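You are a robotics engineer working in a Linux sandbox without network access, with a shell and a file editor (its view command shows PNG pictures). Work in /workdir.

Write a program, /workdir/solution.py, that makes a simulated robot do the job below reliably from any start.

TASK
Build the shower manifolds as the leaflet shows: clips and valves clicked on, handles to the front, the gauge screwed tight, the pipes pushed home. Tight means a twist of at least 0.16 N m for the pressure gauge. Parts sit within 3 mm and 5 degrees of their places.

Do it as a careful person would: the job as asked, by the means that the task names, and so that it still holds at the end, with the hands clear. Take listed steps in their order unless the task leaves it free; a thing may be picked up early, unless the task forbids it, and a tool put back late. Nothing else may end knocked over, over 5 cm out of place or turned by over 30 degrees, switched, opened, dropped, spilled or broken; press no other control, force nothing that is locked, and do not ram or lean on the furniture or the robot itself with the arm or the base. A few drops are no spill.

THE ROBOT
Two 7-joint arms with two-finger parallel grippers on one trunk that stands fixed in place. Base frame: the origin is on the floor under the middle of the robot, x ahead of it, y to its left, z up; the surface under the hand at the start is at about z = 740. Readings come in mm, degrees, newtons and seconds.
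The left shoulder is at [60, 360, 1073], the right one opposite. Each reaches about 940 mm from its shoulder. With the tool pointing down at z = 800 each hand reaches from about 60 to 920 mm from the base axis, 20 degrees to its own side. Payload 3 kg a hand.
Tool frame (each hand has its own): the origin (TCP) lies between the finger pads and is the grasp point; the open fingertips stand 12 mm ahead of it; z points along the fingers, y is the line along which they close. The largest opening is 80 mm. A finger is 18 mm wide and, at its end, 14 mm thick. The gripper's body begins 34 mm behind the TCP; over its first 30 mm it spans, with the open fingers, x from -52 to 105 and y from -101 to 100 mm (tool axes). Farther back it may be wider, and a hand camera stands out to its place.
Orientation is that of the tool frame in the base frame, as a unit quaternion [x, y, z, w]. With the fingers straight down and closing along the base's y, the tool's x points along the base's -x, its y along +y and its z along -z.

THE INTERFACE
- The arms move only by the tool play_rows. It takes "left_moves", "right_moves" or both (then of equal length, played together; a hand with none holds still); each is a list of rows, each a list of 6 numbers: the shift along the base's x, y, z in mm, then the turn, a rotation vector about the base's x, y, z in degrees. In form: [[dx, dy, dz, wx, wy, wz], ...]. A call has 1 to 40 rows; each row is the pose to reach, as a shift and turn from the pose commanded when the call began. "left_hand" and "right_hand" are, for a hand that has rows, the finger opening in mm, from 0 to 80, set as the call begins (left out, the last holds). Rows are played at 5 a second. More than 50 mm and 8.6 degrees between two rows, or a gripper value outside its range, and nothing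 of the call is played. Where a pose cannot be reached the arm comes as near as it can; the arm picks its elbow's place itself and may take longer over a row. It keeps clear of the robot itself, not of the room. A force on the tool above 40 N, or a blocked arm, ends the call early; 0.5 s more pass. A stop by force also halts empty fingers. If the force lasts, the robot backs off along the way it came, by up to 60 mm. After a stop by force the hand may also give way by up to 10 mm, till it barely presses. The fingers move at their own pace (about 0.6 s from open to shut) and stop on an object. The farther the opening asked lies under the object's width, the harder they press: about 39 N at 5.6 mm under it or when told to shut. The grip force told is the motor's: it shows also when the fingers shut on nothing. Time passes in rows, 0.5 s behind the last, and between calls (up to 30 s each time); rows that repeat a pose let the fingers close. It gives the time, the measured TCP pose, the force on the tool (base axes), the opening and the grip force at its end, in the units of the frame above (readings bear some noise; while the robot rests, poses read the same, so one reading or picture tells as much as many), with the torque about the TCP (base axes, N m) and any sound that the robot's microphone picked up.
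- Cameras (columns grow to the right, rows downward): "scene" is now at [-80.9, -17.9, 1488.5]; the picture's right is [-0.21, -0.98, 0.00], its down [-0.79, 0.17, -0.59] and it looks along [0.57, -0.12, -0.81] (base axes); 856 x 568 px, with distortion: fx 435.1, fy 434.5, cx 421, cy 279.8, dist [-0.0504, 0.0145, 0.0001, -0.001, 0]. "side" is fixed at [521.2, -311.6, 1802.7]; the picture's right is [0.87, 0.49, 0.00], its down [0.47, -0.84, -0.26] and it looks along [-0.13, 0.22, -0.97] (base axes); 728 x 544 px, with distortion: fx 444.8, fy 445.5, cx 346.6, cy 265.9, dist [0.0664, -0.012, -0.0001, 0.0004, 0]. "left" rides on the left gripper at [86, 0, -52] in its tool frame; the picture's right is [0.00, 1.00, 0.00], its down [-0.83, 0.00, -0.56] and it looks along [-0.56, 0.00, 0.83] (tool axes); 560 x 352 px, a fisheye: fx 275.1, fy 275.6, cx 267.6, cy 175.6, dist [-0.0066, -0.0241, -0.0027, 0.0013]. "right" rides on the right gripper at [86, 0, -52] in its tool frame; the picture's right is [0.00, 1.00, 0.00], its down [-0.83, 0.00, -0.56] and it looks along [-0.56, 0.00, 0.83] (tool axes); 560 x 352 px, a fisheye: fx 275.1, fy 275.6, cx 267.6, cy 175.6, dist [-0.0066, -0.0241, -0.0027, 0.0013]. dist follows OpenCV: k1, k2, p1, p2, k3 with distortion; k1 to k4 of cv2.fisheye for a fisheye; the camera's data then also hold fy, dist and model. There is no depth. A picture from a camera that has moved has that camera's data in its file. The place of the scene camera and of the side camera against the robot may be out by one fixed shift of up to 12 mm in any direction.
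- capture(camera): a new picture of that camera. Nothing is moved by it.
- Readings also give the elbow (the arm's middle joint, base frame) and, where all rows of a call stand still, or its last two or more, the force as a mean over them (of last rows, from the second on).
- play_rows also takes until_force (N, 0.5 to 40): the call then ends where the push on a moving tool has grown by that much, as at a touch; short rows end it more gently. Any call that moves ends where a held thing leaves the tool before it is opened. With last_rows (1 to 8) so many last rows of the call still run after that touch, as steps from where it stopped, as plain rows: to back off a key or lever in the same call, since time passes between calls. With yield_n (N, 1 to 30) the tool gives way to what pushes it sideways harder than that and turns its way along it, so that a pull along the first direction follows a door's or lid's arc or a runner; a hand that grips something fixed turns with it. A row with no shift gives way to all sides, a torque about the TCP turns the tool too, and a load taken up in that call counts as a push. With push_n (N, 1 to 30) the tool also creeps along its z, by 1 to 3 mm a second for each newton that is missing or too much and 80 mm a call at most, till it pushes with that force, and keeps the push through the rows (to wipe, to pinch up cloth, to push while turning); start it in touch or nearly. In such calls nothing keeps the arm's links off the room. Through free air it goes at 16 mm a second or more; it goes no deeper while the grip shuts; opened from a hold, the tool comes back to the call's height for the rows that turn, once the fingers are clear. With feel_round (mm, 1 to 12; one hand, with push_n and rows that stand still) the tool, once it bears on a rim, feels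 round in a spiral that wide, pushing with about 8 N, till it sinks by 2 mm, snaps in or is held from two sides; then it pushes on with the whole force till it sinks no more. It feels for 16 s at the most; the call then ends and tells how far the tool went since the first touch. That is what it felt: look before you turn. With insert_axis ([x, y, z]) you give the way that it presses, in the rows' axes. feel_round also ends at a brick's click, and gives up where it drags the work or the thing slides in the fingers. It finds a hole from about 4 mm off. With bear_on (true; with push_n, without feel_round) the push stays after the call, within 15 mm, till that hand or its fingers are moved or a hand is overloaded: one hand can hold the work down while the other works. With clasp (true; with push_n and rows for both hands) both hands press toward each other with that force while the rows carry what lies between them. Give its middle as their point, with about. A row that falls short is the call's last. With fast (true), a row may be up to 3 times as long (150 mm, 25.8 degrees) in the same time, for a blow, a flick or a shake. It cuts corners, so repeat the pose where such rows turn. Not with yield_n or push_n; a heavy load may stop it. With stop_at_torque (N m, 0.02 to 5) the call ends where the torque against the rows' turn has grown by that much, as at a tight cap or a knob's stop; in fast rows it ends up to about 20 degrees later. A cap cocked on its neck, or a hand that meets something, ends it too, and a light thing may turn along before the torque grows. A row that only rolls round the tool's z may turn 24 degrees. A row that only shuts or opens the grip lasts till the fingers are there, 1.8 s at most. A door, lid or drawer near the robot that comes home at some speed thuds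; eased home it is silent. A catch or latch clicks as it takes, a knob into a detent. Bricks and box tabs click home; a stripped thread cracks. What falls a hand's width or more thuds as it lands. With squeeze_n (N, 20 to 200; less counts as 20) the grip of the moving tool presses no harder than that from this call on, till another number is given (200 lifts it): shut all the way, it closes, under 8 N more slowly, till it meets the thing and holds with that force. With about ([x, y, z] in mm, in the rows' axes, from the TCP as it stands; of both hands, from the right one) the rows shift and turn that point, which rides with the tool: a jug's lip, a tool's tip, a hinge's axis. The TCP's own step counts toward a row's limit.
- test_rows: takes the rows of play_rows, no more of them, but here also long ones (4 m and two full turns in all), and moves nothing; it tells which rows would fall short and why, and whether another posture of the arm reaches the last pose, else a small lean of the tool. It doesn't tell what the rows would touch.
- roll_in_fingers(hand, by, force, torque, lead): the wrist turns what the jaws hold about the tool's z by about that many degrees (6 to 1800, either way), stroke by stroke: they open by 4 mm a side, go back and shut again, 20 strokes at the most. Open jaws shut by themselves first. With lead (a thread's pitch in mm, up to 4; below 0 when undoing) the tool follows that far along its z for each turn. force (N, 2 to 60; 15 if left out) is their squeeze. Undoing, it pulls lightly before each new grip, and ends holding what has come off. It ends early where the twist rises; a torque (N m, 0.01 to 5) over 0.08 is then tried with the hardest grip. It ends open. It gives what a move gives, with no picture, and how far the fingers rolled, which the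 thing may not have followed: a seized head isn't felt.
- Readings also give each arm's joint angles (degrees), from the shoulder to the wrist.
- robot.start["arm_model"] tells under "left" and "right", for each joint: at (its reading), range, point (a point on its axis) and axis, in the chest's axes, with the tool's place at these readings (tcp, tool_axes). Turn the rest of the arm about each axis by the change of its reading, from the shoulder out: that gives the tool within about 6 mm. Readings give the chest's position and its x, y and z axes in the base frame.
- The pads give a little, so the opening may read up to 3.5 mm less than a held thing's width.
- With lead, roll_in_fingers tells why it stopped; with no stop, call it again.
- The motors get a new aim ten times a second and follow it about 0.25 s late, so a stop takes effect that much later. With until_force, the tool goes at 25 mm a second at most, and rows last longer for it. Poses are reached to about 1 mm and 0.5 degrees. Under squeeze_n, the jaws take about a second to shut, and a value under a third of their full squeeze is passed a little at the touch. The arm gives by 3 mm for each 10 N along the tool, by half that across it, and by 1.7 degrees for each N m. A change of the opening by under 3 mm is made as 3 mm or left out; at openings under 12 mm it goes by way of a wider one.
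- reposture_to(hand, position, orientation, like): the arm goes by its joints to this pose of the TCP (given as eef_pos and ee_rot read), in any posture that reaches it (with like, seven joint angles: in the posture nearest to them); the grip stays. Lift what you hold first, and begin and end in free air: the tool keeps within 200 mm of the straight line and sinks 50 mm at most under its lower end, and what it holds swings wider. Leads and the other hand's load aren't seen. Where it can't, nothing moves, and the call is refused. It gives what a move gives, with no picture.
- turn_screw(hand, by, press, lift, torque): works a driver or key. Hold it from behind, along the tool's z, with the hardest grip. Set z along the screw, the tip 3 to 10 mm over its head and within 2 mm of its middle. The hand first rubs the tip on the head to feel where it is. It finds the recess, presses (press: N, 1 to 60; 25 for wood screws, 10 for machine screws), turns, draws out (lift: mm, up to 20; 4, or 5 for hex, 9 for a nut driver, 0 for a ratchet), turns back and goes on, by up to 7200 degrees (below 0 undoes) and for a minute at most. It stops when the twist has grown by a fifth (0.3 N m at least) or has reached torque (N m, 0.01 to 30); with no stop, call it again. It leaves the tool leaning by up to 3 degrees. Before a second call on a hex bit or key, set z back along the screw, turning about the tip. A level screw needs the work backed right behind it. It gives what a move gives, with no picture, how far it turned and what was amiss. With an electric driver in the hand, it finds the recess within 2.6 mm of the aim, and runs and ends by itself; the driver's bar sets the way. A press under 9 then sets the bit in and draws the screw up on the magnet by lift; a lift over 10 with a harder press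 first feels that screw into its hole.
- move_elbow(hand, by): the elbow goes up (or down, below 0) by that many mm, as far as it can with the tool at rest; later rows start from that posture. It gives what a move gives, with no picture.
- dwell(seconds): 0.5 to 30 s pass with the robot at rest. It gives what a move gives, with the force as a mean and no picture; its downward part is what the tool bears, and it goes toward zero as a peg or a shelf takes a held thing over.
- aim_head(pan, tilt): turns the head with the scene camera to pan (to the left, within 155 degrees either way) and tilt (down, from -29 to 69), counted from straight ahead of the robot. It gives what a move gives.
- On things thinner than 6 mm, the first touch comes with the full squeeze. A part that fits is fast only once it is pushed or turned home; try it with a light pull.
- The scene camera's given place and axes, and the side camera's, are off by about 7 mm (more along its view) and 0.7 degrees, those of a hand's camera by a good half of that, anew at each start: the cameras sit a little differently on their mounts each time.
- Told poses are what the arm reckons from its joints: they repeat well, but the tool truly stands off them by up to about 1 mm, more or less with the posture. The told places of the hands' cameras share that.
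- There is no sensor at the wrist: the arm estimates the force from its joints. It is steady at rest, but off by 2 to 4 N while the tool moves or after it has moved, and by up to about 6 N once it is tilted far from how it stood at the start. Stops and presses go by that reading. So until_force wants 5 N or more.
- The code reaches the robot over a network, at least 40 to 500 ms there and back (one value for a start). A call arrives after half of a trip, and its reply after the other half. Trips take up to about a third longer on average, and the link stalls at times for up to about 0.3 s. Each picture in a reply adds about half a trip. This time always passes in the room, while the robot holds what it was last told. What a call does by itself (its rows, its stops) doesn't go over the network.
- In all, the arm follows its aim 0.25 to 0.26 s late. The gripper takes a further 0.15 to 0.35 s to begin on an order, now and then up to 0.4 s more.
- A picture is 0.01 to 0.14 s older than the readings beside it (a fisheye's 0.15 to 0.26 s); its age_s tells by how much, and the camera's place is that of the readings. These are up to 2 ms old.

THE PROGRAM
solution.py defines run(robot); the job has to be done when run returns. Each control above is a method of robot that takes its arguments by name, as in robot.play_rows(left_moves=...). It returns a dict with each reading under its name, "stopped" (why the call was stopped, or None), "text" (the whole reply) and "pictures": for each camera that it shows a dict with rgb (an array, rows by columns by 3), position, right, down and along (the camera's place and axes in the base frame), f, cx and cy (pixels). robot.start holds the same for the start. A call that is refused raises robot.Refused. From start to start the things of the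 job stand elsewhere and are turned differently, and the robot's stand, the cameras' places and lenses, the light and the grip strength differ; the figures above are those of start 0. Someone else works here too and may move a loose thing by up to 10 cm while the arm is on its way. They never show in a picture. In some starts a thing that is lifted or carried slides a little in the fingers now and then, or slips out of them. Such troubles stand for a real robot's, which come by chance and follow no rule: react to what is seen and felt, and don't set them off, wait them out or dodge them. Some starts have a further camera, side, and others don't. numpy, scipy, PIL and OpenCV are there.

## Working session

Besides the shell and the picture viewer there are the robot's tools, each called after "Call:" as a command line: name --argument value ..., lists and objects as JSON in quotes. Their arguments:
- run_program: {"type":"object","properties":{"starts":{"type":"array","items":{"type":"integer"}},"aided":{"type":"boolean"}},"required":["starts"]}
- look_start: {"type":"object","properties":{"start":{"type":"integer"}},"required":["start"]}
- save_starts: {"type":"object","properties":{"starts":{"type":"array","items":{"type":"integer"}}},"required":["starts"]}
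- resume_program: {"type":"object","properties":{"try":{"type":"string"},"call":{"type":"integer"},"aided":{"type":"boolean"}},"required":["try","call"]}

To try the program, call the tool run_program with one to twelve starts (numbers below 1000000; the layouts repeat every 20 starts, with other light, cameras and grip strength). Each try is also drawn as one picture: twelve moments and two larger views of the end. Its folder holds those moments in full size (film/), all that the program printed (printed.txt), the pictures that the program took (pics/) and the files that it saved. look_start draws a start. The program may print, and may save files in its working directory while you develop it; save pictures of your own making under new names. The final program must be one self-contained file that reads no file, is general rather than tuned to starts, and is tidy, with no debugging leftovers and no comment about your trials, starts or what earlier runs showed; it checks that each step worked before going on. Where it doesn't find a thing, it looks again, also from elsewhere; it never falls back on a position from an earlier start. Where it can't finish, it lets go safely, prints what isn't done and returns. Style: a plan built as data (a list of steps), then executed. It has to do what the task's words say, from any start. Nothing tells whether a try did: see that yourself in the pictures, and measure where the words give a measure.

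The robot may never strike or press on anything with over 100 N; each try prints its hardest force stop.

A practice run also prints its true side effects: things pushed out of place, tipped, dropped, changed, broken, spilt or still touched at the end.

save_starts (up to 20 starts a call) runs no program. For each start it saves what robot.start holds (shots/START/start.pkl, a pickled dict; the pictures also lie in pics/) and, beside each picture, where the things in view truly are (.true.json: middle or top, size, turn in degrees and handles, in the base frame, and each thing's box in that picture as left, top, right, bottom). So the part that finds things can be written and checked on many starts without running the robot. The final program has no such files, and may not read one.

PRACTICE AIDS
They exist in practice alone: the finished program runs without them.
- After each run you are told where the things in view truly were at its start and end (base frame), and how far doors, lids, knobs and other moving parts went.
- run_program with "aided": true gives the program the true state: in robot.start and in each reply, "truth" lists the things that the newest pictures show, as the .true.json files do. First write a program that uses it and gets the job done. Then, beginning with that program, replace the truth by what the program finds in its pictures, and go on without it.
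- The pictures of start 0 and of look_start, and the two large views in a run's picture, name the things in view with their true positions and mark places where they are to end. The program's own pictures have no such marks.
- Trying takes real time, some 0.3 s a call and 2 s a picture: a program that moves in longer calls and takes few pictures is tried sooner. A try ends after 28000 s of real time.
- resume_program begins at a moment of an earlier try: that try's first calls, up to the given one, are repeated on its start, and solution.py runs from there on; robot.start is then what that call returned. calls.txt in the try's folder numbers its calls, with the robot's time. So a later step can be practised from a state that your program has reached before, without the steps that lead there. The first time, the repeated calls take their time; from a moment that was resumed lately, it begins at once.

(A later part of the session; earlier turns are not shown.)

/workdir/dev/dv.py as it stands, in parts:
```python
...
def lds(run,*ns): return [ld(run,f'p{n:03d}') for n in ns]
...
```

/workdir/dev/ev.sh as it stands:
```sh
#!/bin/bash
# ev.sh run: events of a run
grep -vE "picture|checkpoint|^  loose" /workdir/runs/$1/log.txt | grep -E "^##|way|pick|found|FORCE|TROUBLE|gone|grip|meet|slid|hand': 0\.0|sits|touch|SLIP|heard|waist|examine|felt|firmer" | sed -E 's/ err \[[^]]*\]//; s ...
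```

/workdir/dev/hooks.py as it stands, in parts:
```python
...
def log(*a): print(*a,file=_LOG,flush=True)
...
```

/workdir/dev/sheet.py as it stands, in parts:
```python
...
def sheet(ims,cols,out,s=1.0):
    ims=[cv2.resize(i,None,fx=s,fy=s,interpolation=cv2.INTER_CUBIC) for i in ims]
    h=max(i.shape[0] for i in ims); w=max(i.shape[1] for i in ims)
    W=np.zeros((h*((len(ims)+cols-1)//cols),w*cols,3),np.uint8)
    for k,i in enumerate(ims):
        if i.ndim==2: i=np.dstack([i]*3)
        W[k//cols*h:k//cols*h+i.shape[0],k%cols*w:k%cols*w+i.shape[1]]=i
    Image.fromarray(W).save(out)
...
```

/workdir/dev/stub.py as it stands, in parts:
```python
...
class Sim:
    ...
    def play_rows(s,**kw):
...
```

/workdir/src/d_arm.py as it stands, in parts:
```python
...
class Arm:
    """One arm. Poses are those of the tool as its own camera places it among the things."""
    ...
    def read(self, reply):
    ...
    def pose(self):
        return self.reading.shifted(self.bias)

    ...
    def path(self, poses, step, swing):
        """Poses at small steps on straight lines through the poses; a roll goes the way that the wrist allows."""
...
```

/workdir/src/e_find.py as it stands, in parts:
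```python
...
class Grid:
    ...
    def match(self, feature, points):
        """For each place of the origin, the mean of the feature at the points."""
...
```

```bash
cd /workdir && cat dev/mk.sh; cat dev/e16.py | head -30; sed -n 5,20p dev/hooks.py; sed -n 59,80p dev/hooks.py
```

```text
#!/bin/bash
# mk.sh [experiment|-] [run checkpoint]: dev build;  STOP='step name' ends before that step
cd /workdir
{ cat src/[a-y]_*.py; cat dev/hooks.py; cat src/z_*.py; if [ -n "$1" ] && [ "$1" != "-" ]; then cat dev/$1.py; fi
if [ -n "$STOP" ]; then echo "_STOP='$STOP'"; fi
if [ -n "$2" ]; then echo "_RESUME='$(base64 -w0 runs/$2/ck_$3.bin)'"; grep "checkpoint $3 " runs/$2/log.txt >&2; fi; } > solution.py
python3 -m py_compile solution.py && wc -l solution.py
def run(robot):
    crew=dev_start(robot)
    for a in crew.arms.values(): a.aim=a.reading
    arm=crew.arms['left']
    crew.park(arm); print(arm.pose.t,arm.joints)
    crew.park(arm,vec(0,340,0)); print(arm.pose.t,arm.joints)
    crew.park(arm); print(arm.pose.t,arm.joints)
    arm=crew.arms['right']
    crew.park(arm,vec(0,-460,0)); print(arm.pose.t,arm.joints)
def note_move(a,opt):
    r=a.reply
    extra=[l for l in r['text'].split('\n') if l and not l.startswith(('left_','right_','clock','chest','head','left joints','right joints','stopped in'))]
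    log(f"  [{r['clock']:.1f}] {a.side[0].upper()} at {a.pose.t} ypr {rotvec(a.pose.R@DOWN.T)} err {a.reading.t-a.aim.t} F {a.force} T {[round(float(t),2) for t in a.torque]} op {a.opening} g {r[a.side+'_gripper_force']} q {a.joints.round().astype(int)} {opt or ''} {(r['stopped'] or '').replace('; the commanded pose now lies on the row','#').split('#')[0].replace('the force on the tool changed by as much as was asked','FORCE')} {extra or ''}")
def note_view(a,v):
    _N[0]+=1; v.name=f'p{_N[0]:03d}'
    p=dict(v.picture); p['tcp']=a.reading.t; p['R']=a.reading.R; p['open']=a.opening; p['truth']=a.truth; p['mount']=(a.mount.t,a.mount.R); p['side']=a.side
    p['rgb']=None; p['png']=cv2.imencode('.png',v.picture['rgb'])[1]
    _pk.dump(p,open(v.name+'.pkl','wb')); log(f"  [{a.reply['clock']:.1f}] {a.side[0].upper()} picture {v.name} off {v.tool.t-a.goal.t} bias {a.bias}")
class _Count:
    def __init__(s,r,n=0): s.r=r; s.n=n; s.start=r.start; s.Refused=r.Refused
    def __getattr__(s,k):
        f=getattr(s.r,k)
        def g(*a,**kw):
            s.n+=1; return f(*a,**kw)
        return g
def dev_start(robot):
    robot=_Count(robot); return resumed(robot) or Crew(robot)
class _Halt(BaseException): pass
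def dev_step(crew,step):
    if _STOP and step.name==_STOP: crew.done|={s.name for s in PLAN}; step.action=lambda *a:None
    _CK[0]+=1; checkpoint(crew,f"{_CK[0]}"); log('##',step.name)
```

```bash
cd /workdir && cat > dev/e17.py <<'E'
_take, _move, _run = Arm.take, Arm.move, run
_P = {"manifold": 0.5, "valve": 0.5, "gauge": 0.5, "clip": 0.3, "pipe": 0.3}
_S = {"used": set()}
def _take2(self, part, hold, doubt=1.0):
    _take(self, part, hold, doubt)
    rng = _S["rng"]; self.fuse = None
    if doubt == 1.0 and not part.step and _S["step"] not in _S["used"]:
        _S["used"].add(_S["step"])
        if rng.random() < _P[part.kind]: self.fuse = rng.uniform(15, 300)
def _move2(self, *targets, **kw):
    fuse = getattr(self, "fuse", None)
    if self.part and fuse is not None and targets and "until_force" not in kw:
        poses = self.path([self.goal, *targets], 10, 4); last = self.goal
        for i, p in enumerate(poses):
            fuse -= np.linalg.norm(p.t - last.t); last = p
            if fuse < 0:
                self.fuse = None
                _move(self, *poses[2:i:3], p, rest=0)
                log("  DROP", self.part, self.pose.t)
                self.robot.play_rows(**{f"{self.side}_moves": [[0] * 6], f"{self.side}_hand": float(min(self.opening + 7, 80))})
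                _move(self, opening=0, rest=0)
                return _move(self, *poses[i::3], targets[-1], **kw)
        self.fuse = fuse
    return _move(self, *targets, **kw)
Arm.take, Arm.move = _take2, _move2
_ds = dev_step
def dev_step(crew, step):
    _S["step"] = step.name; _ds(crew, step)
def run(robot):
    _S["rng"] = np.random.default_rng(int(np.asarray(robot.start["pictures"]["scene"]["rgb"]).sum()))
    _run(robot)
E
dev/mk.sh e17
```

```text
2354 solution.py
```

Call:
run_program --starts '[510,511,512,513,514,515]'

```text
start 510: the program ran to its end; ended at 1332 s after 882 calls; force stops 0; side effects: none; picture: runs/040_start510/film.png
truly, at the start (base frame, mm): hot manifold middle [544.0, 229.0, 785.0], turned 1.0 degrees; red pipe tail middle [646.0, -423.0, 797.0], turned -93.0 degrees; red pipe tail middle [643.0, -498.0, 797.0], turned -93.0 degrees; cold manifold middle [546.0, 148.0, 785.0], turned 1.0 degrees; blue pipe tail middle [571.0, -420.0, 797.0], turned -93.0 degrees; blue pipe tail middle [568.0, -495.0, 797.0], turned -93.0 degrees; blue pipe tail middle [564.0, -570.0, 797.0], turned -93.0 degrees; red push-fit valve middle [489.0, -416.0, 784.0], turned -93.0 degrees; red push-fit valve middle [485.0, -491.0, 784.0], turned -93.0 degrees; blue push-fit valve middle [409.0, -412.0, 784.0], turned -93.0 degrees; blue push-fit valve middle [405.0, -487.0, 784.0], turned -93.0 degrees; blue push-fit valve middle [402.0, -562.0, 784.0], turned -93.0 degrees; saddle clip middle [433.0, 69.0, 767.0], turned -89.0 degrees; saddle clip middle [513.0, 71.0, 767.0], turned -89.0 degrees; saddle clip middle [593.0, 72.0, 767.0], turned -89.0 degrees; saddle clip middle [673.0, 74.0, 767.0], turned -89.0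 degrees
truly, at the end (base frame, mm): hot manifold middle [605.0, -139.0, 784.0], turned -90.0 degrees; red pipe tail middle [604.0, -106.0, 876.0], turned -63.0 degrees; red pipe tail middle [604.0, -159.0, 876.0], turned 119.0 degrees; cold manifold middle [495.0, -139.0, 784.0], turned -90.0 degrees; blue pipe tail middle [496.0, -160.0, 876.0], turned -30.0 degrees; blue pipe tail middle [495.0, -105.0, 876.0], turned -58.0 degrees; blue pipe tail middle [496.0, -215.0, 876.0], turned -30.0 degrees; red push-fit valve middle [597.0, -105.0, 821.0], turned -90.0 degrees; red push-fit valve middle [597.0, -160.0, 821.0], turned -91.0 degrees; blue push-fit valve middle [488.0, -160.0, 821.0], turned -90.0 degrees; blue push-fit valve middle [488.0, -105.0, 821.0], turned -88.0 degrees; blue push-fit valve middle [488.0, -215.0, 821.0], turned -90.0 degrees; saddle clip middle [495.0, -68.0, 777.0], turned -90.0 degrees; saddle clip middle [605.0, -68.0, 777.0], turned -89.0 degrees; saddle clip middle [495.0, -252.0, 777.0], turned -90.0 degrees; saddle clip middle [605.0, -252.0, 777.0], turned -90.0 degrees
hot manifold: the red manifold slipped out of the fingers
cold manifold: the blue manifold slipped out of the fingers
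gauge: the gauge slipped out of the fingers
gauge: the gauge slipped out of the fingers
gauge: the gauge is not where it was
gauge: the gauge is not where it was
red valve 1: the red valve slipped out of the fingers
red valve 1: the red valve slipped out of the fingers
red valve 2: the red valve slipped out of the fingers
blue valve 1: the blue valve slipped out of the fingers
blue valve 3: the blue valve slipped out of the fingers
red pipe 2: the red pipe slipped out of the fingers
blue pipe 1: the blue pipe slipped out of the fingers
blue pipe 2: the blue pipe slipped out of the fingers
blue pipe 3: the blue pipe slipped out of the fingers
blue pipe 3: the right arm stopped on its way (short)

start 511: the program ran to its end; ended at 465 s after 342 calls; force stops 0; side effects: none; picture: runs/040_start511/film.png
truly, at the start (base frame, mm): hot manifold middle [523.0, 336.0, 785.0], turned -1.0 degrees; red pipe tail middle [606.0, -331.0, 797.0], turned -91.0 degrees; red pipe tail middle [605.0, -406.0, 797.0], turned -91.0 degrees; cold manifold middle [522.0, 255.0, 785.0], turned -1.0 degrees; blue pipe tail middle [531.0, -330.0, 797.0], turned -91.0 degrees; blue pipe tail middle [530.0, -405.0, 797.0], turned -91.0 degrees; blue pipe tail middle [529.0, -480.0, 797.0], turned -91.0 degrees; red push-fit valve middle [448.0, -329.0, 784.0], turned -91.0 degrees; red push-fit valve middle [447.0, -404.0, 784.0], turned -91.0 degrees; blue push-fit valve middle [368.0, -328.0, 784.0], turned -91.0 degrees; blue push-fit valve middle [367.0, -403.0, 784.0], turned -91.0 degrees; blue push-fit valve middle [366.0, -478.0, 784.0], turned -91.0 degrees; saddle clip middle [407.0, 179.0, 767.0], turned -91.0 degrees; saddle clip middle [487.0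, 178.0, 767.0], turned -91.0 degrees; saddle clip middle [563.0, 166.0, 760.0], turned 48.0 degrees; saddle clip middle [647.0, 176.0, 767.0], turned -91.0 degrees
truly, at the end (base frame, mm): hot manifold middle [555.0, -38.0, 784.0], turned -90.0 degrees; red pipe tail middle [606.0, -331.0, 797.0], turned -91.0 degrees; red pipe tail middle [605.0, -406.0, 797.0], turned -91.0 degrees; cold manifold middle [445.0, -39.0, 784.0], turned -90.0 degrees; blue pipe tail middle [531.0, -330.0, 797.0], turned -91.0 degrees; blue pipe tail middle [530.0, -405.0, 797.0], turned -91.0 degrees; blue pipe tail middle [529.0, -480.0, 797.0], turned -91.0 degrees; red push-fit valve middle [448.0, -329.0, 784.0], turned -91.0 degrees; red push-fit valve middle [447.0, -404.0, 784.0], turned -91.0 degrees; blue push-fit valve middle [368.0, -328.0, 784.0], turned -91.0 degrees; blue push-fit valve middle [367.0, -403.0, 784.0], turned -91.0 degrees; blue push-fit valve middle [366.0, -478.0, 784.0], turned -91.0 degrees; saddle clip middle [445.0, 32.0, 777.0], turned 90.0 degrees; saddle clip middle [555.0, 32.0, 777.0], turned 90.0 degrees; saddle clip middle [635.0, 126.0, 755.0], turned -100.0 degrees; saddle clip middle [647.0, 176.0, 767.0], turned -91.0 degrees
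hot manifold: the red manifold slipped out of the fingers
cold manifold: the blue manifold slipped out of the fingers
cold left clip: the clip is not where it was
cold right clip: the clip is not where it was
cold right clip: the clip is not where it was
cold right clip: the clip is not where it was
cold right clip: the clip is not where it was
cold right clip: the clip is not where it was
cold right clip: the clip is not where it was
cold right clip: the clip is not where it was
cold right clip: the clip is not where it was
not done: cold right clip, hot right clip, gauge, red valve 1, red valve 2, blue valve 1, blue valve 2, blue valve 3, check before the pipes, red pipe 1, red pipe 2, blue pipe 1, blue pipe 2, blue pipe 3, final check, clearing the hands

start 512: the program ran to its end; ended at 800 s after 429 calls; force stops 0; side effects: none; picture: runs/040_start512/film.png
truly, at the start (base frame, mm): hot manifold middle [526.0, 334.0, 785.0], turned 0.0 degrees; red pipe tail middle [595.0, -340.0, 797.0], turned -88.0 degrees; red pipe tail middle [598.0, -415.0, 797.0], turned -88.0 degrees; cold manifold middle [526.0, 253.0, 785.0], turned 0.0 degrees; blue pipe tail middle [520.0, -342.0, 797.0], turned -88.0 degrees; blue pipe tail middle [523.0, -417.0, 797.0], turned -88.0 degrees; blue pipe tail middle [525.0, -492.0, 797.0], turned -88.0 degrees; red push-fit valve middle [437.0, -345.0, 784.0], turned -88.0 degrees; red push-fit valve middle [440.0, -420.0, 784.0], turned -88.0 degrees; blue push-fit valve middle [358.0, -348.0, 784.0], turned -88.0 degrees; blue push-fit valve middle [360.0, -423.0, 784.0], turned -88.0 degrees; blue push-fit valve middle [363.0, -498.0, 784.0], turned -88.0 degrees; saddle clip middle [412.0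, 176.0, 767.0], turned -90.0 degrees; saddle clip middle [492.0, 176.0, 767.0], turned -90.0 degrees; saddle clip middle [572.0, 176.0, 767.0], turned -90.0 degrees; saddle clip middle [652.0, 176.0, 767.0], turned -90.0 degrees
truly, at the end (base frame, mm): hot manifold middle [556.0, -39.0, 784.0], turned -90.0 degrees; red pipe tail middle [595.0, -340.0, 797.0], turned -88.0 degrees; red pipe tail middle [598.0, -415.0, 797.0], turned -88.0 degrees; cold manifold middle [445.0, -40.0, 784.0], turned -90.0 degrees; blue pipe tail middle [520.0, -342.0, 797.0], turned -88.0 degrees; blue pipe tail middle [523.0, -417.0, 797.0], turned -88.0 degrees; blue pipe tail middle [525.0, -492.0, 797.0], turned -88.0 degrees; red push-fit valve middle [437.0, -345.0, 784.0], turned -88.0 degrees; red push-fit valve middle [440.0, -420.0, 784.0], turned -88.0 degrees; blue push-fit valve middle [358.0, -348.0, 784.0], turned -88.0 degrees; blue push-fit valve middle [360.0, -423.0, 784.0], turned -88.0 degrees; blue push-fit valve middle [363.0, -498.0, 784.0], turned -88.0 degrees; saddle clip middle [445.0, 32.0, 777.0], turned -90.0 degrees; saddle clip middle [555.0, 27.0, 783.0], turned -90.0 degrees; saddle clip middle [502.0, 97.0, 762.0], turned -90.0 degrees; saddle clip middle [548.0, 181.0, 767.0], turned 150.0 degrees
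cold left clip: the clip slipped out of the fingers
hot left clip: the clip slipped out of the fingers
hot left clip: the clip does not go onto its seat
hot left clip: the clip does not go onto its seat
hot left clip: the clip does not go onto its seat
hot left clip: the clip does not go onto its seat
hot left clip: the clip does not go onto its seat
hot left clip: the clip does not go onto its seat
hot left clip: the clip does not go onto its seat
not done: hot left clip, cold right clip, hot right clip, gauge, red valve 1, red valve 2, blue valve 1, blue valve 2, blue valve 3, check before the pipes, red pipe 1, red pipe 2, blue pipe 1, blue pipe 2, blue pipe 3, final check, clearing the hands

start 513: the program ran to its end; ended at 837 s after 529 calls; force stops 0; side effects: none; picture: runs/040_start513/film.png
truly, at the start (base frame, mm): hot manifold middle [471.0, 382.0, 785.0], turned -1.0 degrees; red pipe tail middle [584.0, -280.0, 797.0], turned -91.0 degrees; red pipe tail middle [582.0, -355.0, 797.0], turned -91.0 degrees; cold manifold middle [469.0, 301.0, 785.0], turned -1.0 degrees; blue pipe tail middle [509.0, -278.0, 797.0], turned -91.0 degrees; blue pipe tail middle [507.0, -353.0, 797.0], turned -91.0 degrees; blue pipe tail middle [506.0, -428.0, 797.0], turned -91.0 degrees; red push-fit valve middle [426.0, -277.0, 784.0], turned -91.0 degrees; red push-fit valve middle [403.0, -369.0, 763.0], turned -143.0 degrees; blue push-fit valve middle [346.0, -275.0, 784.0], turned -91.0 degrees; blue push-fit valve middle [345.0, -350.0, 784.0], turned -91.0 degrees; blue push-fit valve middle [343.0, -425.0, 784.0], turned -91.0 degrees; saddle clip middle [353.0, 227.0, 767.0], turned -91.0 degrees; saddle clip middle [433.0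, 225.0, 767.0], turned -91.0 degrees; saddle clip middle [513.0, 222.0, 767.0], turned -91.0 degrees; saddle clip middle [593.0, 220.0, 767.0], turned -91.0 degrees
truly, at the end (base frame, mm): hot manifold middle [554.0, 10.0, 784.0], turned -90.0 degrees; red pipe tail middle [676.0, 141.0, 748.0], turned -49.0 degrees; red pipe tail middle [555.0, 43.0, 876.0], turned -61.0 degrees; cold manifold middle [445.0, 11.0, 784.0], turned -90.0 degrees; blue pipe tail middle [509.0, -278.0, 797.0], turned -91.0 degrees; blue pipe tail middle [507.0, -353.0, 797.0], turned -91.0 degrees; blue pipe tail middle [506.0, -428.0, 797.0], turned -91.0 degrees; red push-fit valve middle [547.0, 44.0, 821.0], turned -90.0 degrees; red push-fit valve middle [547.0, -11.0, 821.0], turned -90.0 degrees; blue push-fit valve middle [438.0, -11.0, 821.0], turned -89.0 degrees; blue push-fit valve middle [438.0, -66.0, 821.0], turned -89.0 degrees; blue push-fit valve middle [438.0, 45.0, 821.0], turned -91.0 degrees; saddle clip middle [555.0, -102.0, 777.0], turned -90.0 degrees; saddle clip middle [445.0, 82.0, 777.0], turned -90.0 degrees; saddle clip middle [445.0, -102.0, 777.0], turned -90.0 degrees; saddle clip middle [555.0, 82.0, 777.0], turned -90.0 degrees
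cold manifold: the blue manifold slipped out of the fingers
cold manifold: the blue manifold slipped out of the fingers
gauge: the gauge slipped out of the fingers
red valve 1: the red valve slipped out of the fingers
red valve 2: the blue valve slipped out of the fingers
blue valve 1: the blue valve slipped out of the fingers
red pipe 1: the red pipe 1 does not sit in its place
red pipe 2: no hand can get at a red pipe
red pipe 2: no hand can get at a red pipe
red pipe 2: no hand can get at a red pipe
red pipe 2: no hand can get at a red pipe
red pipe 2: no hand can get at a red pipe
red pipe 2: no hand can get at a red pipe
red pipe 2: no hand can get at a red pipe
red pipe 2: no hand can get at a red pipe
not done: red pipe 2, blue pipe 1, blue pipe 2, blue pipe 3, final check, clearing the hands

start 514: the program ran to its end; ended at 931 s after 535 calls; force stops 1, the hardest at 40 N; side effects: none; picture: runs/040_start514/film.png
truly, at the start (base frame, mm): hot manifold middle [477.0, 224.0, 785.0], turned -1.0 degrees; red pipe tail middle [594.0, -404.0, 797.0], turned -89.0 degrees; red pipe tail middle [595.0, -479.0, 797.0], turned -89.0 degrees; cold manifold middle [475.0, 143.0, 785.0], turned -1.0 degrees; blue pipe tail middle [519.0, -405.0, 797.0], turned -89.0 degrees; blue pipe tail middle [520.0, -480.0, 797.0], turned -89.0 degrees; blue pipe tail middle [522.0, -555.0, 797.0], turned -89.0 degrees; red push-fit valve middle [437.0, -407.0, 784.0], turned -89.0 degrees; red push-fit valve middle [438.0, -482.0, 784.0], turned -89.0 degrees; blue push-fit valve middle [357.0, -408.0, 784.0], turned -89.0 degrees; blue push-fit valve middle [358.0, -483.0, 784.0], turned -89.0 degrees; blue push-fit valve middle [362.0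, -547.0, 784.0], turned 17.0 degrees; saddle clip middle [359.0, 69.0, 767.0], turned -91.0 degrees; saddle clip middle [439.0, 67.0, 767.0], turned -91.0 degrees; saddle clip middle [519.0, 65.0, 767.0], turned -91.0 degrees; saddle clip middle [618.0, 73.0, 760.0], turned 111.0 degrees
truly, at the end (base frame, mm): hot manifold middle [555.0, -140.0, 784.0], turned -90.0 degrees; red pipe tail middle [554.0, -107.0, 876.0], turned -119.0 degrees; red pipe tail middle [555.0, -161.0, 876.0], turned -120.0 degrees; cold manifold middle [445.0, -140.0, 784.0], turned -90.0 degrees; blue pipe tail middle [446.0, -106.0, 876.0], turned -118.0 degrees; blue pipe tail middle [446.0, -216.0, 876.0], turned -119.0 degrees; blue pipe tail middle [446.0, -161.0, 876.0], turned -120.0 degrees; red push-fit valve middle [547.0, -161.0, 821.0], turned -90.0 degrees; red push-fit valve middle [547.0, -106.0, 821.0], turned -90.0 degrees; blue push-fit valve middle [438.0, -216.0, 821.0], turned -89.0 degrees; blue push-fit valve middle [438.0, -161.0, 821.0], turned -91.0 degrees; blue push-fit valve middle [438.0, -106.0, 821.0], turned -89.0 degrees; saddle clip middle [445.0, -68.0, 777.0], turned -90.0 degrees; saddle clip middle [555.0, -252.0, 777.0], turned 90.0 degrees; saddle clip middle [555.0, -68.0, 777.0], turned -90.0 degrees; saddle clip middle [445.0, -252.0, 777.0], turned 90.0 degrees
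hot manifold: the red manifold slipped out of the fingers
hot manifold: a clip is not where it was
red valve 1: the red valve slipped out of the fingers
blue valve 1: the blue valve slipped out of the fingers
blue valve 3: the blue valve slipped out of the fingers
red pipe 1: the red pipe slipped out of the fingers
blue pipe 1: the blue pipe slipped out of the fingers
blue pipe 3: the blue pipe slipped out of the fingers

start 515: the program ran to its end; ended at 932 s after 474 calls; force stops 1, the hardest at 40 N; side effects: none; picture: runs/040_start515/film.png
truly, at the start (base frame, mm): hot manifold middle [531.0, 328.0, 785.0], turned -2.0 degrees; red pipe tail middle [649.0, -305.0, 797.0], turned -88.0 degrees; red pipe tail middle [652.0, -380.0, 797.0], turned -88.0 degrees; cold manifold middle [528.0, 247.0, 785.0], turned -2.0 degrees; blue pipe tail middle [574.0, -308.0, 797.0], turned -88.0 degrees; blue pipe tail middle [577.0, -383.0, 797.0], turned -88.0 degrees; blue pipe tail middle [579.0, -458.0, 797.0], turned -88.0 degrees; red push-fit valve middle [491.0, -311.0, 784.0], turned -88.0 degrees; red push-fit valve middle [494.0, -386.0, 784.0], turned -88.0 degrees; blue push-fit valve middle [411.0, -314.0, 784.0], turned -88.0 degrees; blue push-fit valve middle [424.0, -415.0, 764.0], turned 107.0 degrees; blue push-fit valve middle [417.0, -464.0, 784.0], turned -88.0 degrees; saddle clip middle [428.0, 166.0, 760.0], turned 18.0 degrees; saddle clip middle [490.0, 172.0, 767.0], turned -92.0 degrees; saddle clip middle [570.0, 168.0, 767.0], turned -92.0 degrees; saddle clip middle [635.0, 165.0, 760.0], turned 69.0 degrees
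truly, at the end (base frame, mm): hot manifold middle [605.0, -40.0, 784.0], turned -90.0 degrees; red pipe tail middle [605.0, -7.0, 876.0], turned -58.0 degrees; red pipe tail middle [605.0, -61.0, 876.0], turned -57.0 degrees; cold manifold middle [495.0, -38.0, 784.0], turned -90.0 degrees; blue pipe tail middle [496.0, -114.0, 876.0], turned -87.0 degrees; blue pipe tail middle [496.0, -5.0, 876.0], turned -89.0 degrees; blue pipe tail middle [495.0, -59.0, 876.0], turned -88.0 degrees; red push-fit valve middle [597.0, -61.0, 821.0], turned -89.0 degrees; red push-fit valve middle [597.0, -6.0, 821.0], turned -89.0 degrees; blue push-fit valve middle [488.0, -4.0, 821.0], turned -91.0 degrees; blue push-fit valve middle [488.0, -114.0, 821.0], turned -89.0 degrees; blue push-fit valve middle [488.0, -59.0, 821.0], turned -89.0 degrees; saddle clip middle [495.0, -152.0, 777.0], turned -90.0 degrees; saddle clip middle [605.0, 32.0, 777.0], turned -90.0 degrees; saddle clip middle [495.0, 32.0, 777.0], turned -91.0 degrees; saddle clip middle [605.0, -152.0, 777.0], turned 90.0 degrees
cold right clip: the clip slipped out of the fingers
red valve 1: the red valve slipped out of the fingers
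blue valve 1: the blue valve slipped out of the fingers
blue valve 3: the blue valve slipped out of the fingers
```

```bash
cd /workdir && dev/ev.sh 040_start511 | awk '/## cold right clip/{c++} c>=1 && c<=2' | head -24; grep -E "picture|pick|found|checkpoint" runs/040_start511/log.txt | awk '/checkpoint 9 /{c=1} c' | cut -c1-100 | head -14; echo; dev/ev.sh 040_start512 | awk '/## hot left clip/{c++} c>=1 && c<=2' | cut -c1-150 | head -40
```

```text
## cold right clip
 way mount clip 29 left left [443.2 568.4 757.8] [ 443.9 -152.6 761.2] None
 pick clip 0.35 [ 0.8 0. -0. ] [-0. 0. -3.6] hold [ 0. 0. 28.] [ 127.3 -127.3 -0. ] 0
!! TROUBLE cold right clip the clip is not where it was
 found clip [442.9 568.9 757.7] [ 0. -0. 1.] 0.7
## cold right clip
 way mount clip 52 left left [442.9 568.9 757.7] [ 443.9 -152.6 761.2] None
 pick clip 0.39 [ 0.5 -0. -0. ] [ 0. 0. -2.1] hold [ 0. 0. 28.] [-114. -114. -24.2] 24
!! TROUBLE cold right clip the clip is not where it was
 found clip [442.7 568.8 758. ] [0. 0. 1.] 0.7
== checkpoint 9 call 253 picture 71 real 558 cpu 56
  [355.2] L picture p072 off [-0.8 -0.1  0.2] bias [-1.3 -0.6 -1. ]
  pick clip 0.35 [ 0.8  0.  -0. ] [-0.   0.  -3.6] hold [ 0.  0. 28.] [ 127.3 -127.3   -0. ] 0
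  [357.6] L picture p073 off [-0.3  0.   0.1] bias [-1.3 -0.6 -1. ]
  [359.9] L picture p074 off [ 1.  -0.5 -0.3] bias [-1.4 -0.6 -1. ]
  [362.4] L picture p075 off [ 0.4  0.2 -0.3] bias [-1.3 -0.5 -1. ]
  found clip [442.9 568.9 757.7] [ 0. -0.  1.] 0.7
== checkpoint 10 call 265 picture 75 real 577 cpu 58
  [368.7] L picture p076 off [-0.5 -0.3  0.1] bias [-1.4 -0.5 -1. ]
  pick clip 0.39 [ 0.5 -0.  -0. ] [ 0.   0.  -2.1] hold [ 0.  0. 28.] [-114.  -114.   -24.2] 24
  [371.1] L picture p077 off [-0.1  0.4  0.7] bias [-1.4 -0.5 -1. ]
  [373.4] L picture p078 off [-0.  -0.1 -0.3] bias [-1.4 -0.5 -1. ]
  [375.8] L picture p079 off [ 0.2  0.2 -0.2] bias [-1.4 -0.5 -1. ]
  found clip [442.7 568.8 758. ] [0. 0. 1.] 0.7

## hot left clip
 way mount clip 7 left left [493.2 176.4 769.6] [555.8 33.5 761. ] None
 pick clip 0.81 [ 0.1 -0.7 0. ] [ 0.3 0.1 -0. ] hold [ 0. 0. 28.] [127.3 127.3 0. ] 0
 [191.5] L at [493.5 176.8 779.5] ypr [ -3.8 -4.5 -90.3] F [-0.7 0.1 1.5] T [-0.14, -0.03, 0.09] op 50.4 g 32.6 {'left_hand': 0.0} 
 [199.0] L at [556.1 33.7 828.6] ypr [ -0.1 0.3 -90. ] F [-0.5 0.8 1.1] T [-0.09, 0.0, 0.02] op 0.0 g 24.1 SLIP 
!! TROUBLE hot left clip the clip slipped out of the fingers
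 found clip [ 750.3 -246.7 757.6] [-0. 0. 1.] 0.65
## hot left clip
 way ASIDE clip 10 left left [653. 177.9 769.7] [593.4 182.4 751.8] None
 pick clip 0.53 [-0.5 -1. 0.1] [ 0. -0.1 -0.3] hold [-0. 0. 26.] [ 0. -180. -0.] 5
 [292.8] L at [653. 177.4 777.5] ypr [ 0. -0.1 0.3] F [-0.9 -0.9 1.9] T [0.19, -0.11, -0.13] op 15.0 g 31.7 {'left_hand': 0.0} 
 grip 0.54 [ 0.1 -0.1 -0.2 0. -0.2 -0.1 1.2 0. ]
 [300.5] L at [594.4 181.9 779.7] ypr [ -1.6 -5.6 -29.9] F [ 0.5 -0.8 1.7] T [0.02, 0.06, 0.02] op 15.0 g 31.7 {'until_force': 6} 10 (left hand): FORC
 way mount clip 15 left left [593.4 182.4 769.8] [555.8 33.5 761. ] None
 pick clip 0.99 [ 1.6 -1.1 -0.5] [-0.2 0.2 0.4] hold [ 0. 0. 28.] [127.3 127.3 0. ] 0
 [312.6] L at [595.1 182.7 778.9] ypr [-0.5 0.4 60.2] F [-0.8 -0.4 2.6] T [0.02, 0.0, 0.09] op 50.4 g 32.3 {'left_hand': 0.0} 
 grip 0.96 [ 0.3 0. -0.4 -0. -0.2 0. -0.1 0. ]
 [318.8] L at [556.4 34.3 823.3] ypr [-0.3 0.3 89.5] F [-0.2 -0.3 2.2] T [0.18, -0.04, 0.07] op 50.4 g 31.9 {'until_force': 7} 3 (left hand): FORCE 
 touch 34.5
 [327.9] L at [552.3 40.8 817.5] ypr [-0.5 0. 89.2] F [-0.9 -1.1 3.1] T [0.18, -0.03, -0.02] op 50.4 g 32.1 {'push_n': 11, 'feel_round': 3, 'insert_ax
 felt [-3.9 7.3 28.7]
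 grip 0.96 [ 0.1 -0. -0.2 -0. -0.1 0. -0.2 0. ]
 [334.7] L at [556.6 33.7 823.7] ypr [-0.1 0. 90.2] F [-0.3 -0.2 0.6] T [0.06, 0.01, -0.05] op 50.4 g 31.9 {'until_force': 7} 3 (left hand): FORCE 
 touch 35.2
 [341.4] L at [555.5 40.6 817.7] ypr [-0.5 -0.3 89.6] F [-1.6 -0.8 1.6] T [0.03, -0.22, 0.02] op 50.4 g 31.5 {'push_n': 11, 'feel_round': 3, 'insert_a
 felt [-0.6 7. 29.2]
 grip 0.97 [ 0.1 -0. -0.1 -0. -0. -0. 0.1 0. ]
 [348.1] L at [556.6 34.1 823.5] ypr [ 0. 0.5 90.4] F [0.2 0.3 1.8] T [-0.15, 0.09, 0.03] op 50.4 g 32.0 {'until_force': 7} 3 (left hand): FORCE 
 touch 35.1
 [357.7] L at [551.7 39.3 818.2] ypr [ 0.3 0.4 90.5] F [-1.1 1.4 4.4] T [0.09, 0.02, -0.12] op 50.4 g 32.4 {'push_n': 11, 'feel_round': 3, 'insert_axi
 felt [-4.4 5.4 29.8]
!! TROUBLE hot left clip the clip does not go onto its seat
 grip 0.74 [-0. -0. -0.1 -0. 0.2 0. -0.4 0. ]
 [369.8] L at [548.6 181.7 778.8] ypr [ -0.2 0.2 -29.2] F [-0.2 0.1 1.8] T [-0.07, 0.02, 0.12] op 50.4 g 31.7 {'until_force': 6} 11 (left hand): FORCE
```

```bash
cd /workdir && grep -E "picture|DROP|SLIP|found|checkpoint|gone" runs/040_start512/log.txt | awk '/DROP/{c++} c==2' | cut -c1-42 | tr '\n' ';' | cut -c1-900; echo; grep -E "picture|DROP|SLIP|found|checkpoint|gone" runs/040_start511/log.txt | awk '/checkpoint 8 /{exit} /DROP/{c++} c>=2' | grep -v picture| cut -c1-72; python3 - <<'E'
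exec(open('/workdir/dev/dv.py').read())
import re
L=open('/workdir/runs/040_start512/log.txt').read()
i=[m.start() for m in re.finditer('DROP',L)][1]
n=int(re.search(r'picture p(\d+)',L[i:]).group(1))
vs=lds('040_start511',72,73,75)+lds('040_start512',n,n+1,n+2); print(n)
sheet([np.ascontiguousarray(v.rgb.astype(np.uint8)[::-1,::-1]) for v in vs],3,'/tmp/a.png')
E
```

```text
  DROP clip [556.2  33.4 829.5];  [199.0] L at [556.1  33.7 828.6] ypr [ -;  [203.5] L picture p034 off [-0.4 -0.2  0;  [206.6] L picture p035 off [0.3 0.6 0.1];  [209.8] L picture p036 off [-0.  -0.4  0;  [222.1] R picture p037 off [ 0.2  1.  -0;  [225.7] R picture p038 off [-0.2 -0.9  0;  [229.2] R picture p039 off [0.3 0.2 0.1];  [239.8] L picture p040 off [-0.3 -0.7  0;  [243.4] L picture p041 off [-0.1  0.7 -0;  [247.0] L picture p042 off [ 0.5 -0.  -0;  [257.2] R picture p043 off [-0.1  0.3  0;  [260.8] R picture p044 off [-0.3 -0.3 -0;  [264.4] R picture p045 off [0.9 0.  0.2];  [273.1] R picture p046 off [-0.6  0.3 -0;  [276.6] R picture p047 off [ 0.  -0.3  0;  found clip [ 750.3 -246.7  757.6] [-0.  ;== checkpoint 7 call 178 picture 47 real 4;  [288.2] L picture p048 off [-0.3 -0.3 -0;  [296.5] L picture p049 off [-0.2  0.5  0;  [307.7] L picture p050 off [-0.2 -0.7  0;  [316.7

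34
```

View /tmp/a.png

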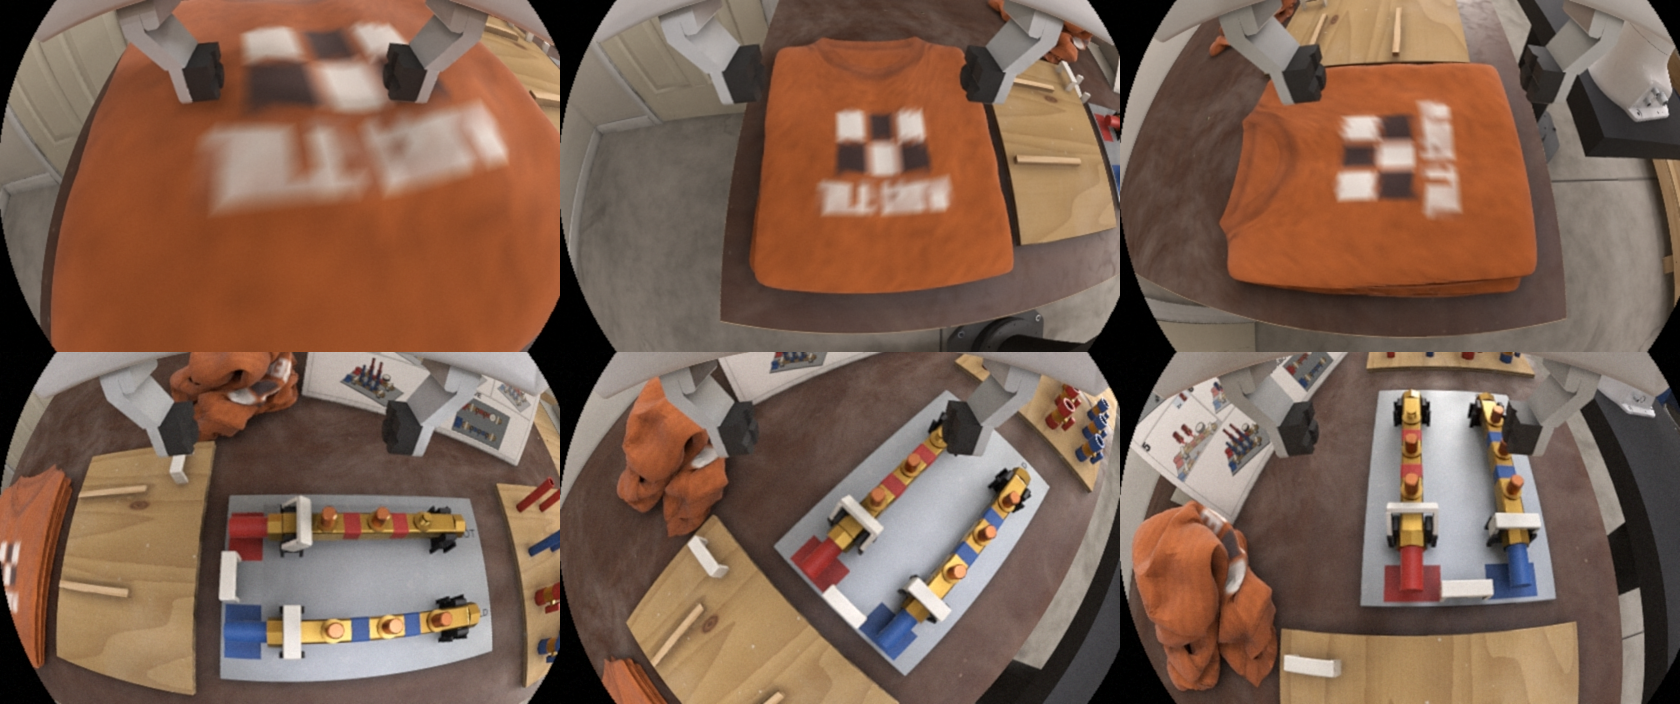

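```bash
cd /workdir && python3 - <<'E'
import glob,re,numpy as np,collections
S=collections.defaultdict(list)
for f in sorted(glob.glob('/workdir/runs/0[34]*_start*/log.txt')):
    L=open(f).read().split('\n'); step=None
    for l in L:
        if l.startswith('## '): step=l
        m=re.match(r'  found (?:red |blue )?(\w+) \[(.*?)\] \[.*\] ([\d.]+)',l)
        if m: S[m.group(1),step=='## survey'].append((float(m.group(3)),f[14:26]))
for k,v in sorted(S.items()):
    s=np.array([a for a,_ in v]); print(k,len(s),np.percentile(s,[0,2,10,25,50]).round(2), sorted(v)[:16] if not k[1] and k[0]=='clip' else '')
E
grep -E "picture|DROP|SLIP|found|checkpoint|gone|TROUBLE|##" runs/040_start511/log.txt | awk '/checkpoint 9 /{exit} /DROP/{c++} c>=1' | sed -E 's/.*picture (p[0-9]+).*/\1/' | cut -c1-62 | tr '\n' ';' | tr -s ' '
```

```text
('clip', False) 24 [0.65 0.65 0.67 0.69 0.74] [(0.65, '040_start512'), (0.66, '040_start511'), (0.67, '040_start511'), (0.67, '040_start511'), (0.68, '040_start511'), (0.68, '040_start511'), (0.69, '040_start511'), (0.69, '040_start511'), (0.7, '040_start511'), (0.7, '040_start511'), (0.7, '040_start512'), (0.73, '030_start309'), (0.74, '038_start412'), (0.74, '040_start511'), (0.75, '037_start414'), (0.75, '039_start501')]
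('clip', True) 196 [0.66 0.72 0.76 0.78 0.82] 
('gauge', False) 6 [0.67 0.68 0.74 0.84 0.96] 
('gauge', True) 49 [0.8  0.87 0.93 0.95 0.96] 
('manifold', False) 8 [0.76 0.77 0.79 0.8  0.82] 
('manifold', True) 98 [0.74 0.75 0.77 0.78 0.8 ] 
('pipe', False) 18 [0.89 0.89 0.91 0.93 0.96] 
('pipe', True) 243 [0.86 0.91 0.96 0.97 0.99] 
('valve', False) 36 [0.76 0.77 0.81 0.85 0.9 ] 
('valve', True) 245 [0.57 0.72 0.79 0.87 0.92] 
 DROP blue manifold [498.8 150.3 857.1]; [125.3] L at [499. 150.8 857.6] ypr [ 0. -0.1 -31.6] err;!! TROUBLE cold manifold the blue manifold slipped out of the ;p028;p029;p030; gone clip [564.4 166.6 759.8]; gone clip [485.7 177.9 770.1]; gone clip [406.2 179.1 770.1]; found blue manifold [535.4 149.2 761.2] [-0. 0.1 1. ] 0.8; found clip [492.8 204.4 770.3] [-0. 0. 1.] 0.74; found clip [403.7 184.1 770.4] [0. 0. 1.] 0.75;p031;p032;p033;p034;p035;p036;p037;p038;p039;p040;p041;p042;p043;p044;p045;p046;p047;p048;p049;p050;p051;p052;p053;p054;p055;p056;p057;p058; found clip [443.5 569.2 758.6] [ 0.1 -0.1 1. ] 0.69;== checkpoint 5 call 200 picture 58 real 424 cpu 50;## cold manifold;p059;p060;p061;== checkpoint 6 call 213 picture 61 real 463 cpu 52;## cold left clip;p062;!! TROUBLE cold left clip the clip is not where it was;p063;p064;p065; found clip [443.2 568.4 757.8] [0. 0. 1.] 0.68;== checkpoint 7 call 225 picture 65 real 483 cpu 54;## cold left clip;p066;p067;p068;== checkpoint 8 call 239 picture 68 real 523 cpu 55;## hot left clip;p069;p070;p071;
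```

```bash
cd /workdir && python3 - <<'E'
exec(open('/workdir/dev/dv.py').read())
vs=lds('040_start511',28,29,30,34,35,36)
sheet([np.ascontiguousarray(v.rgb.astype(np.uint8)[::-1,::-1]) for v in vs],3,'/tmp/a.png')
E
```

```text
(no output)
```

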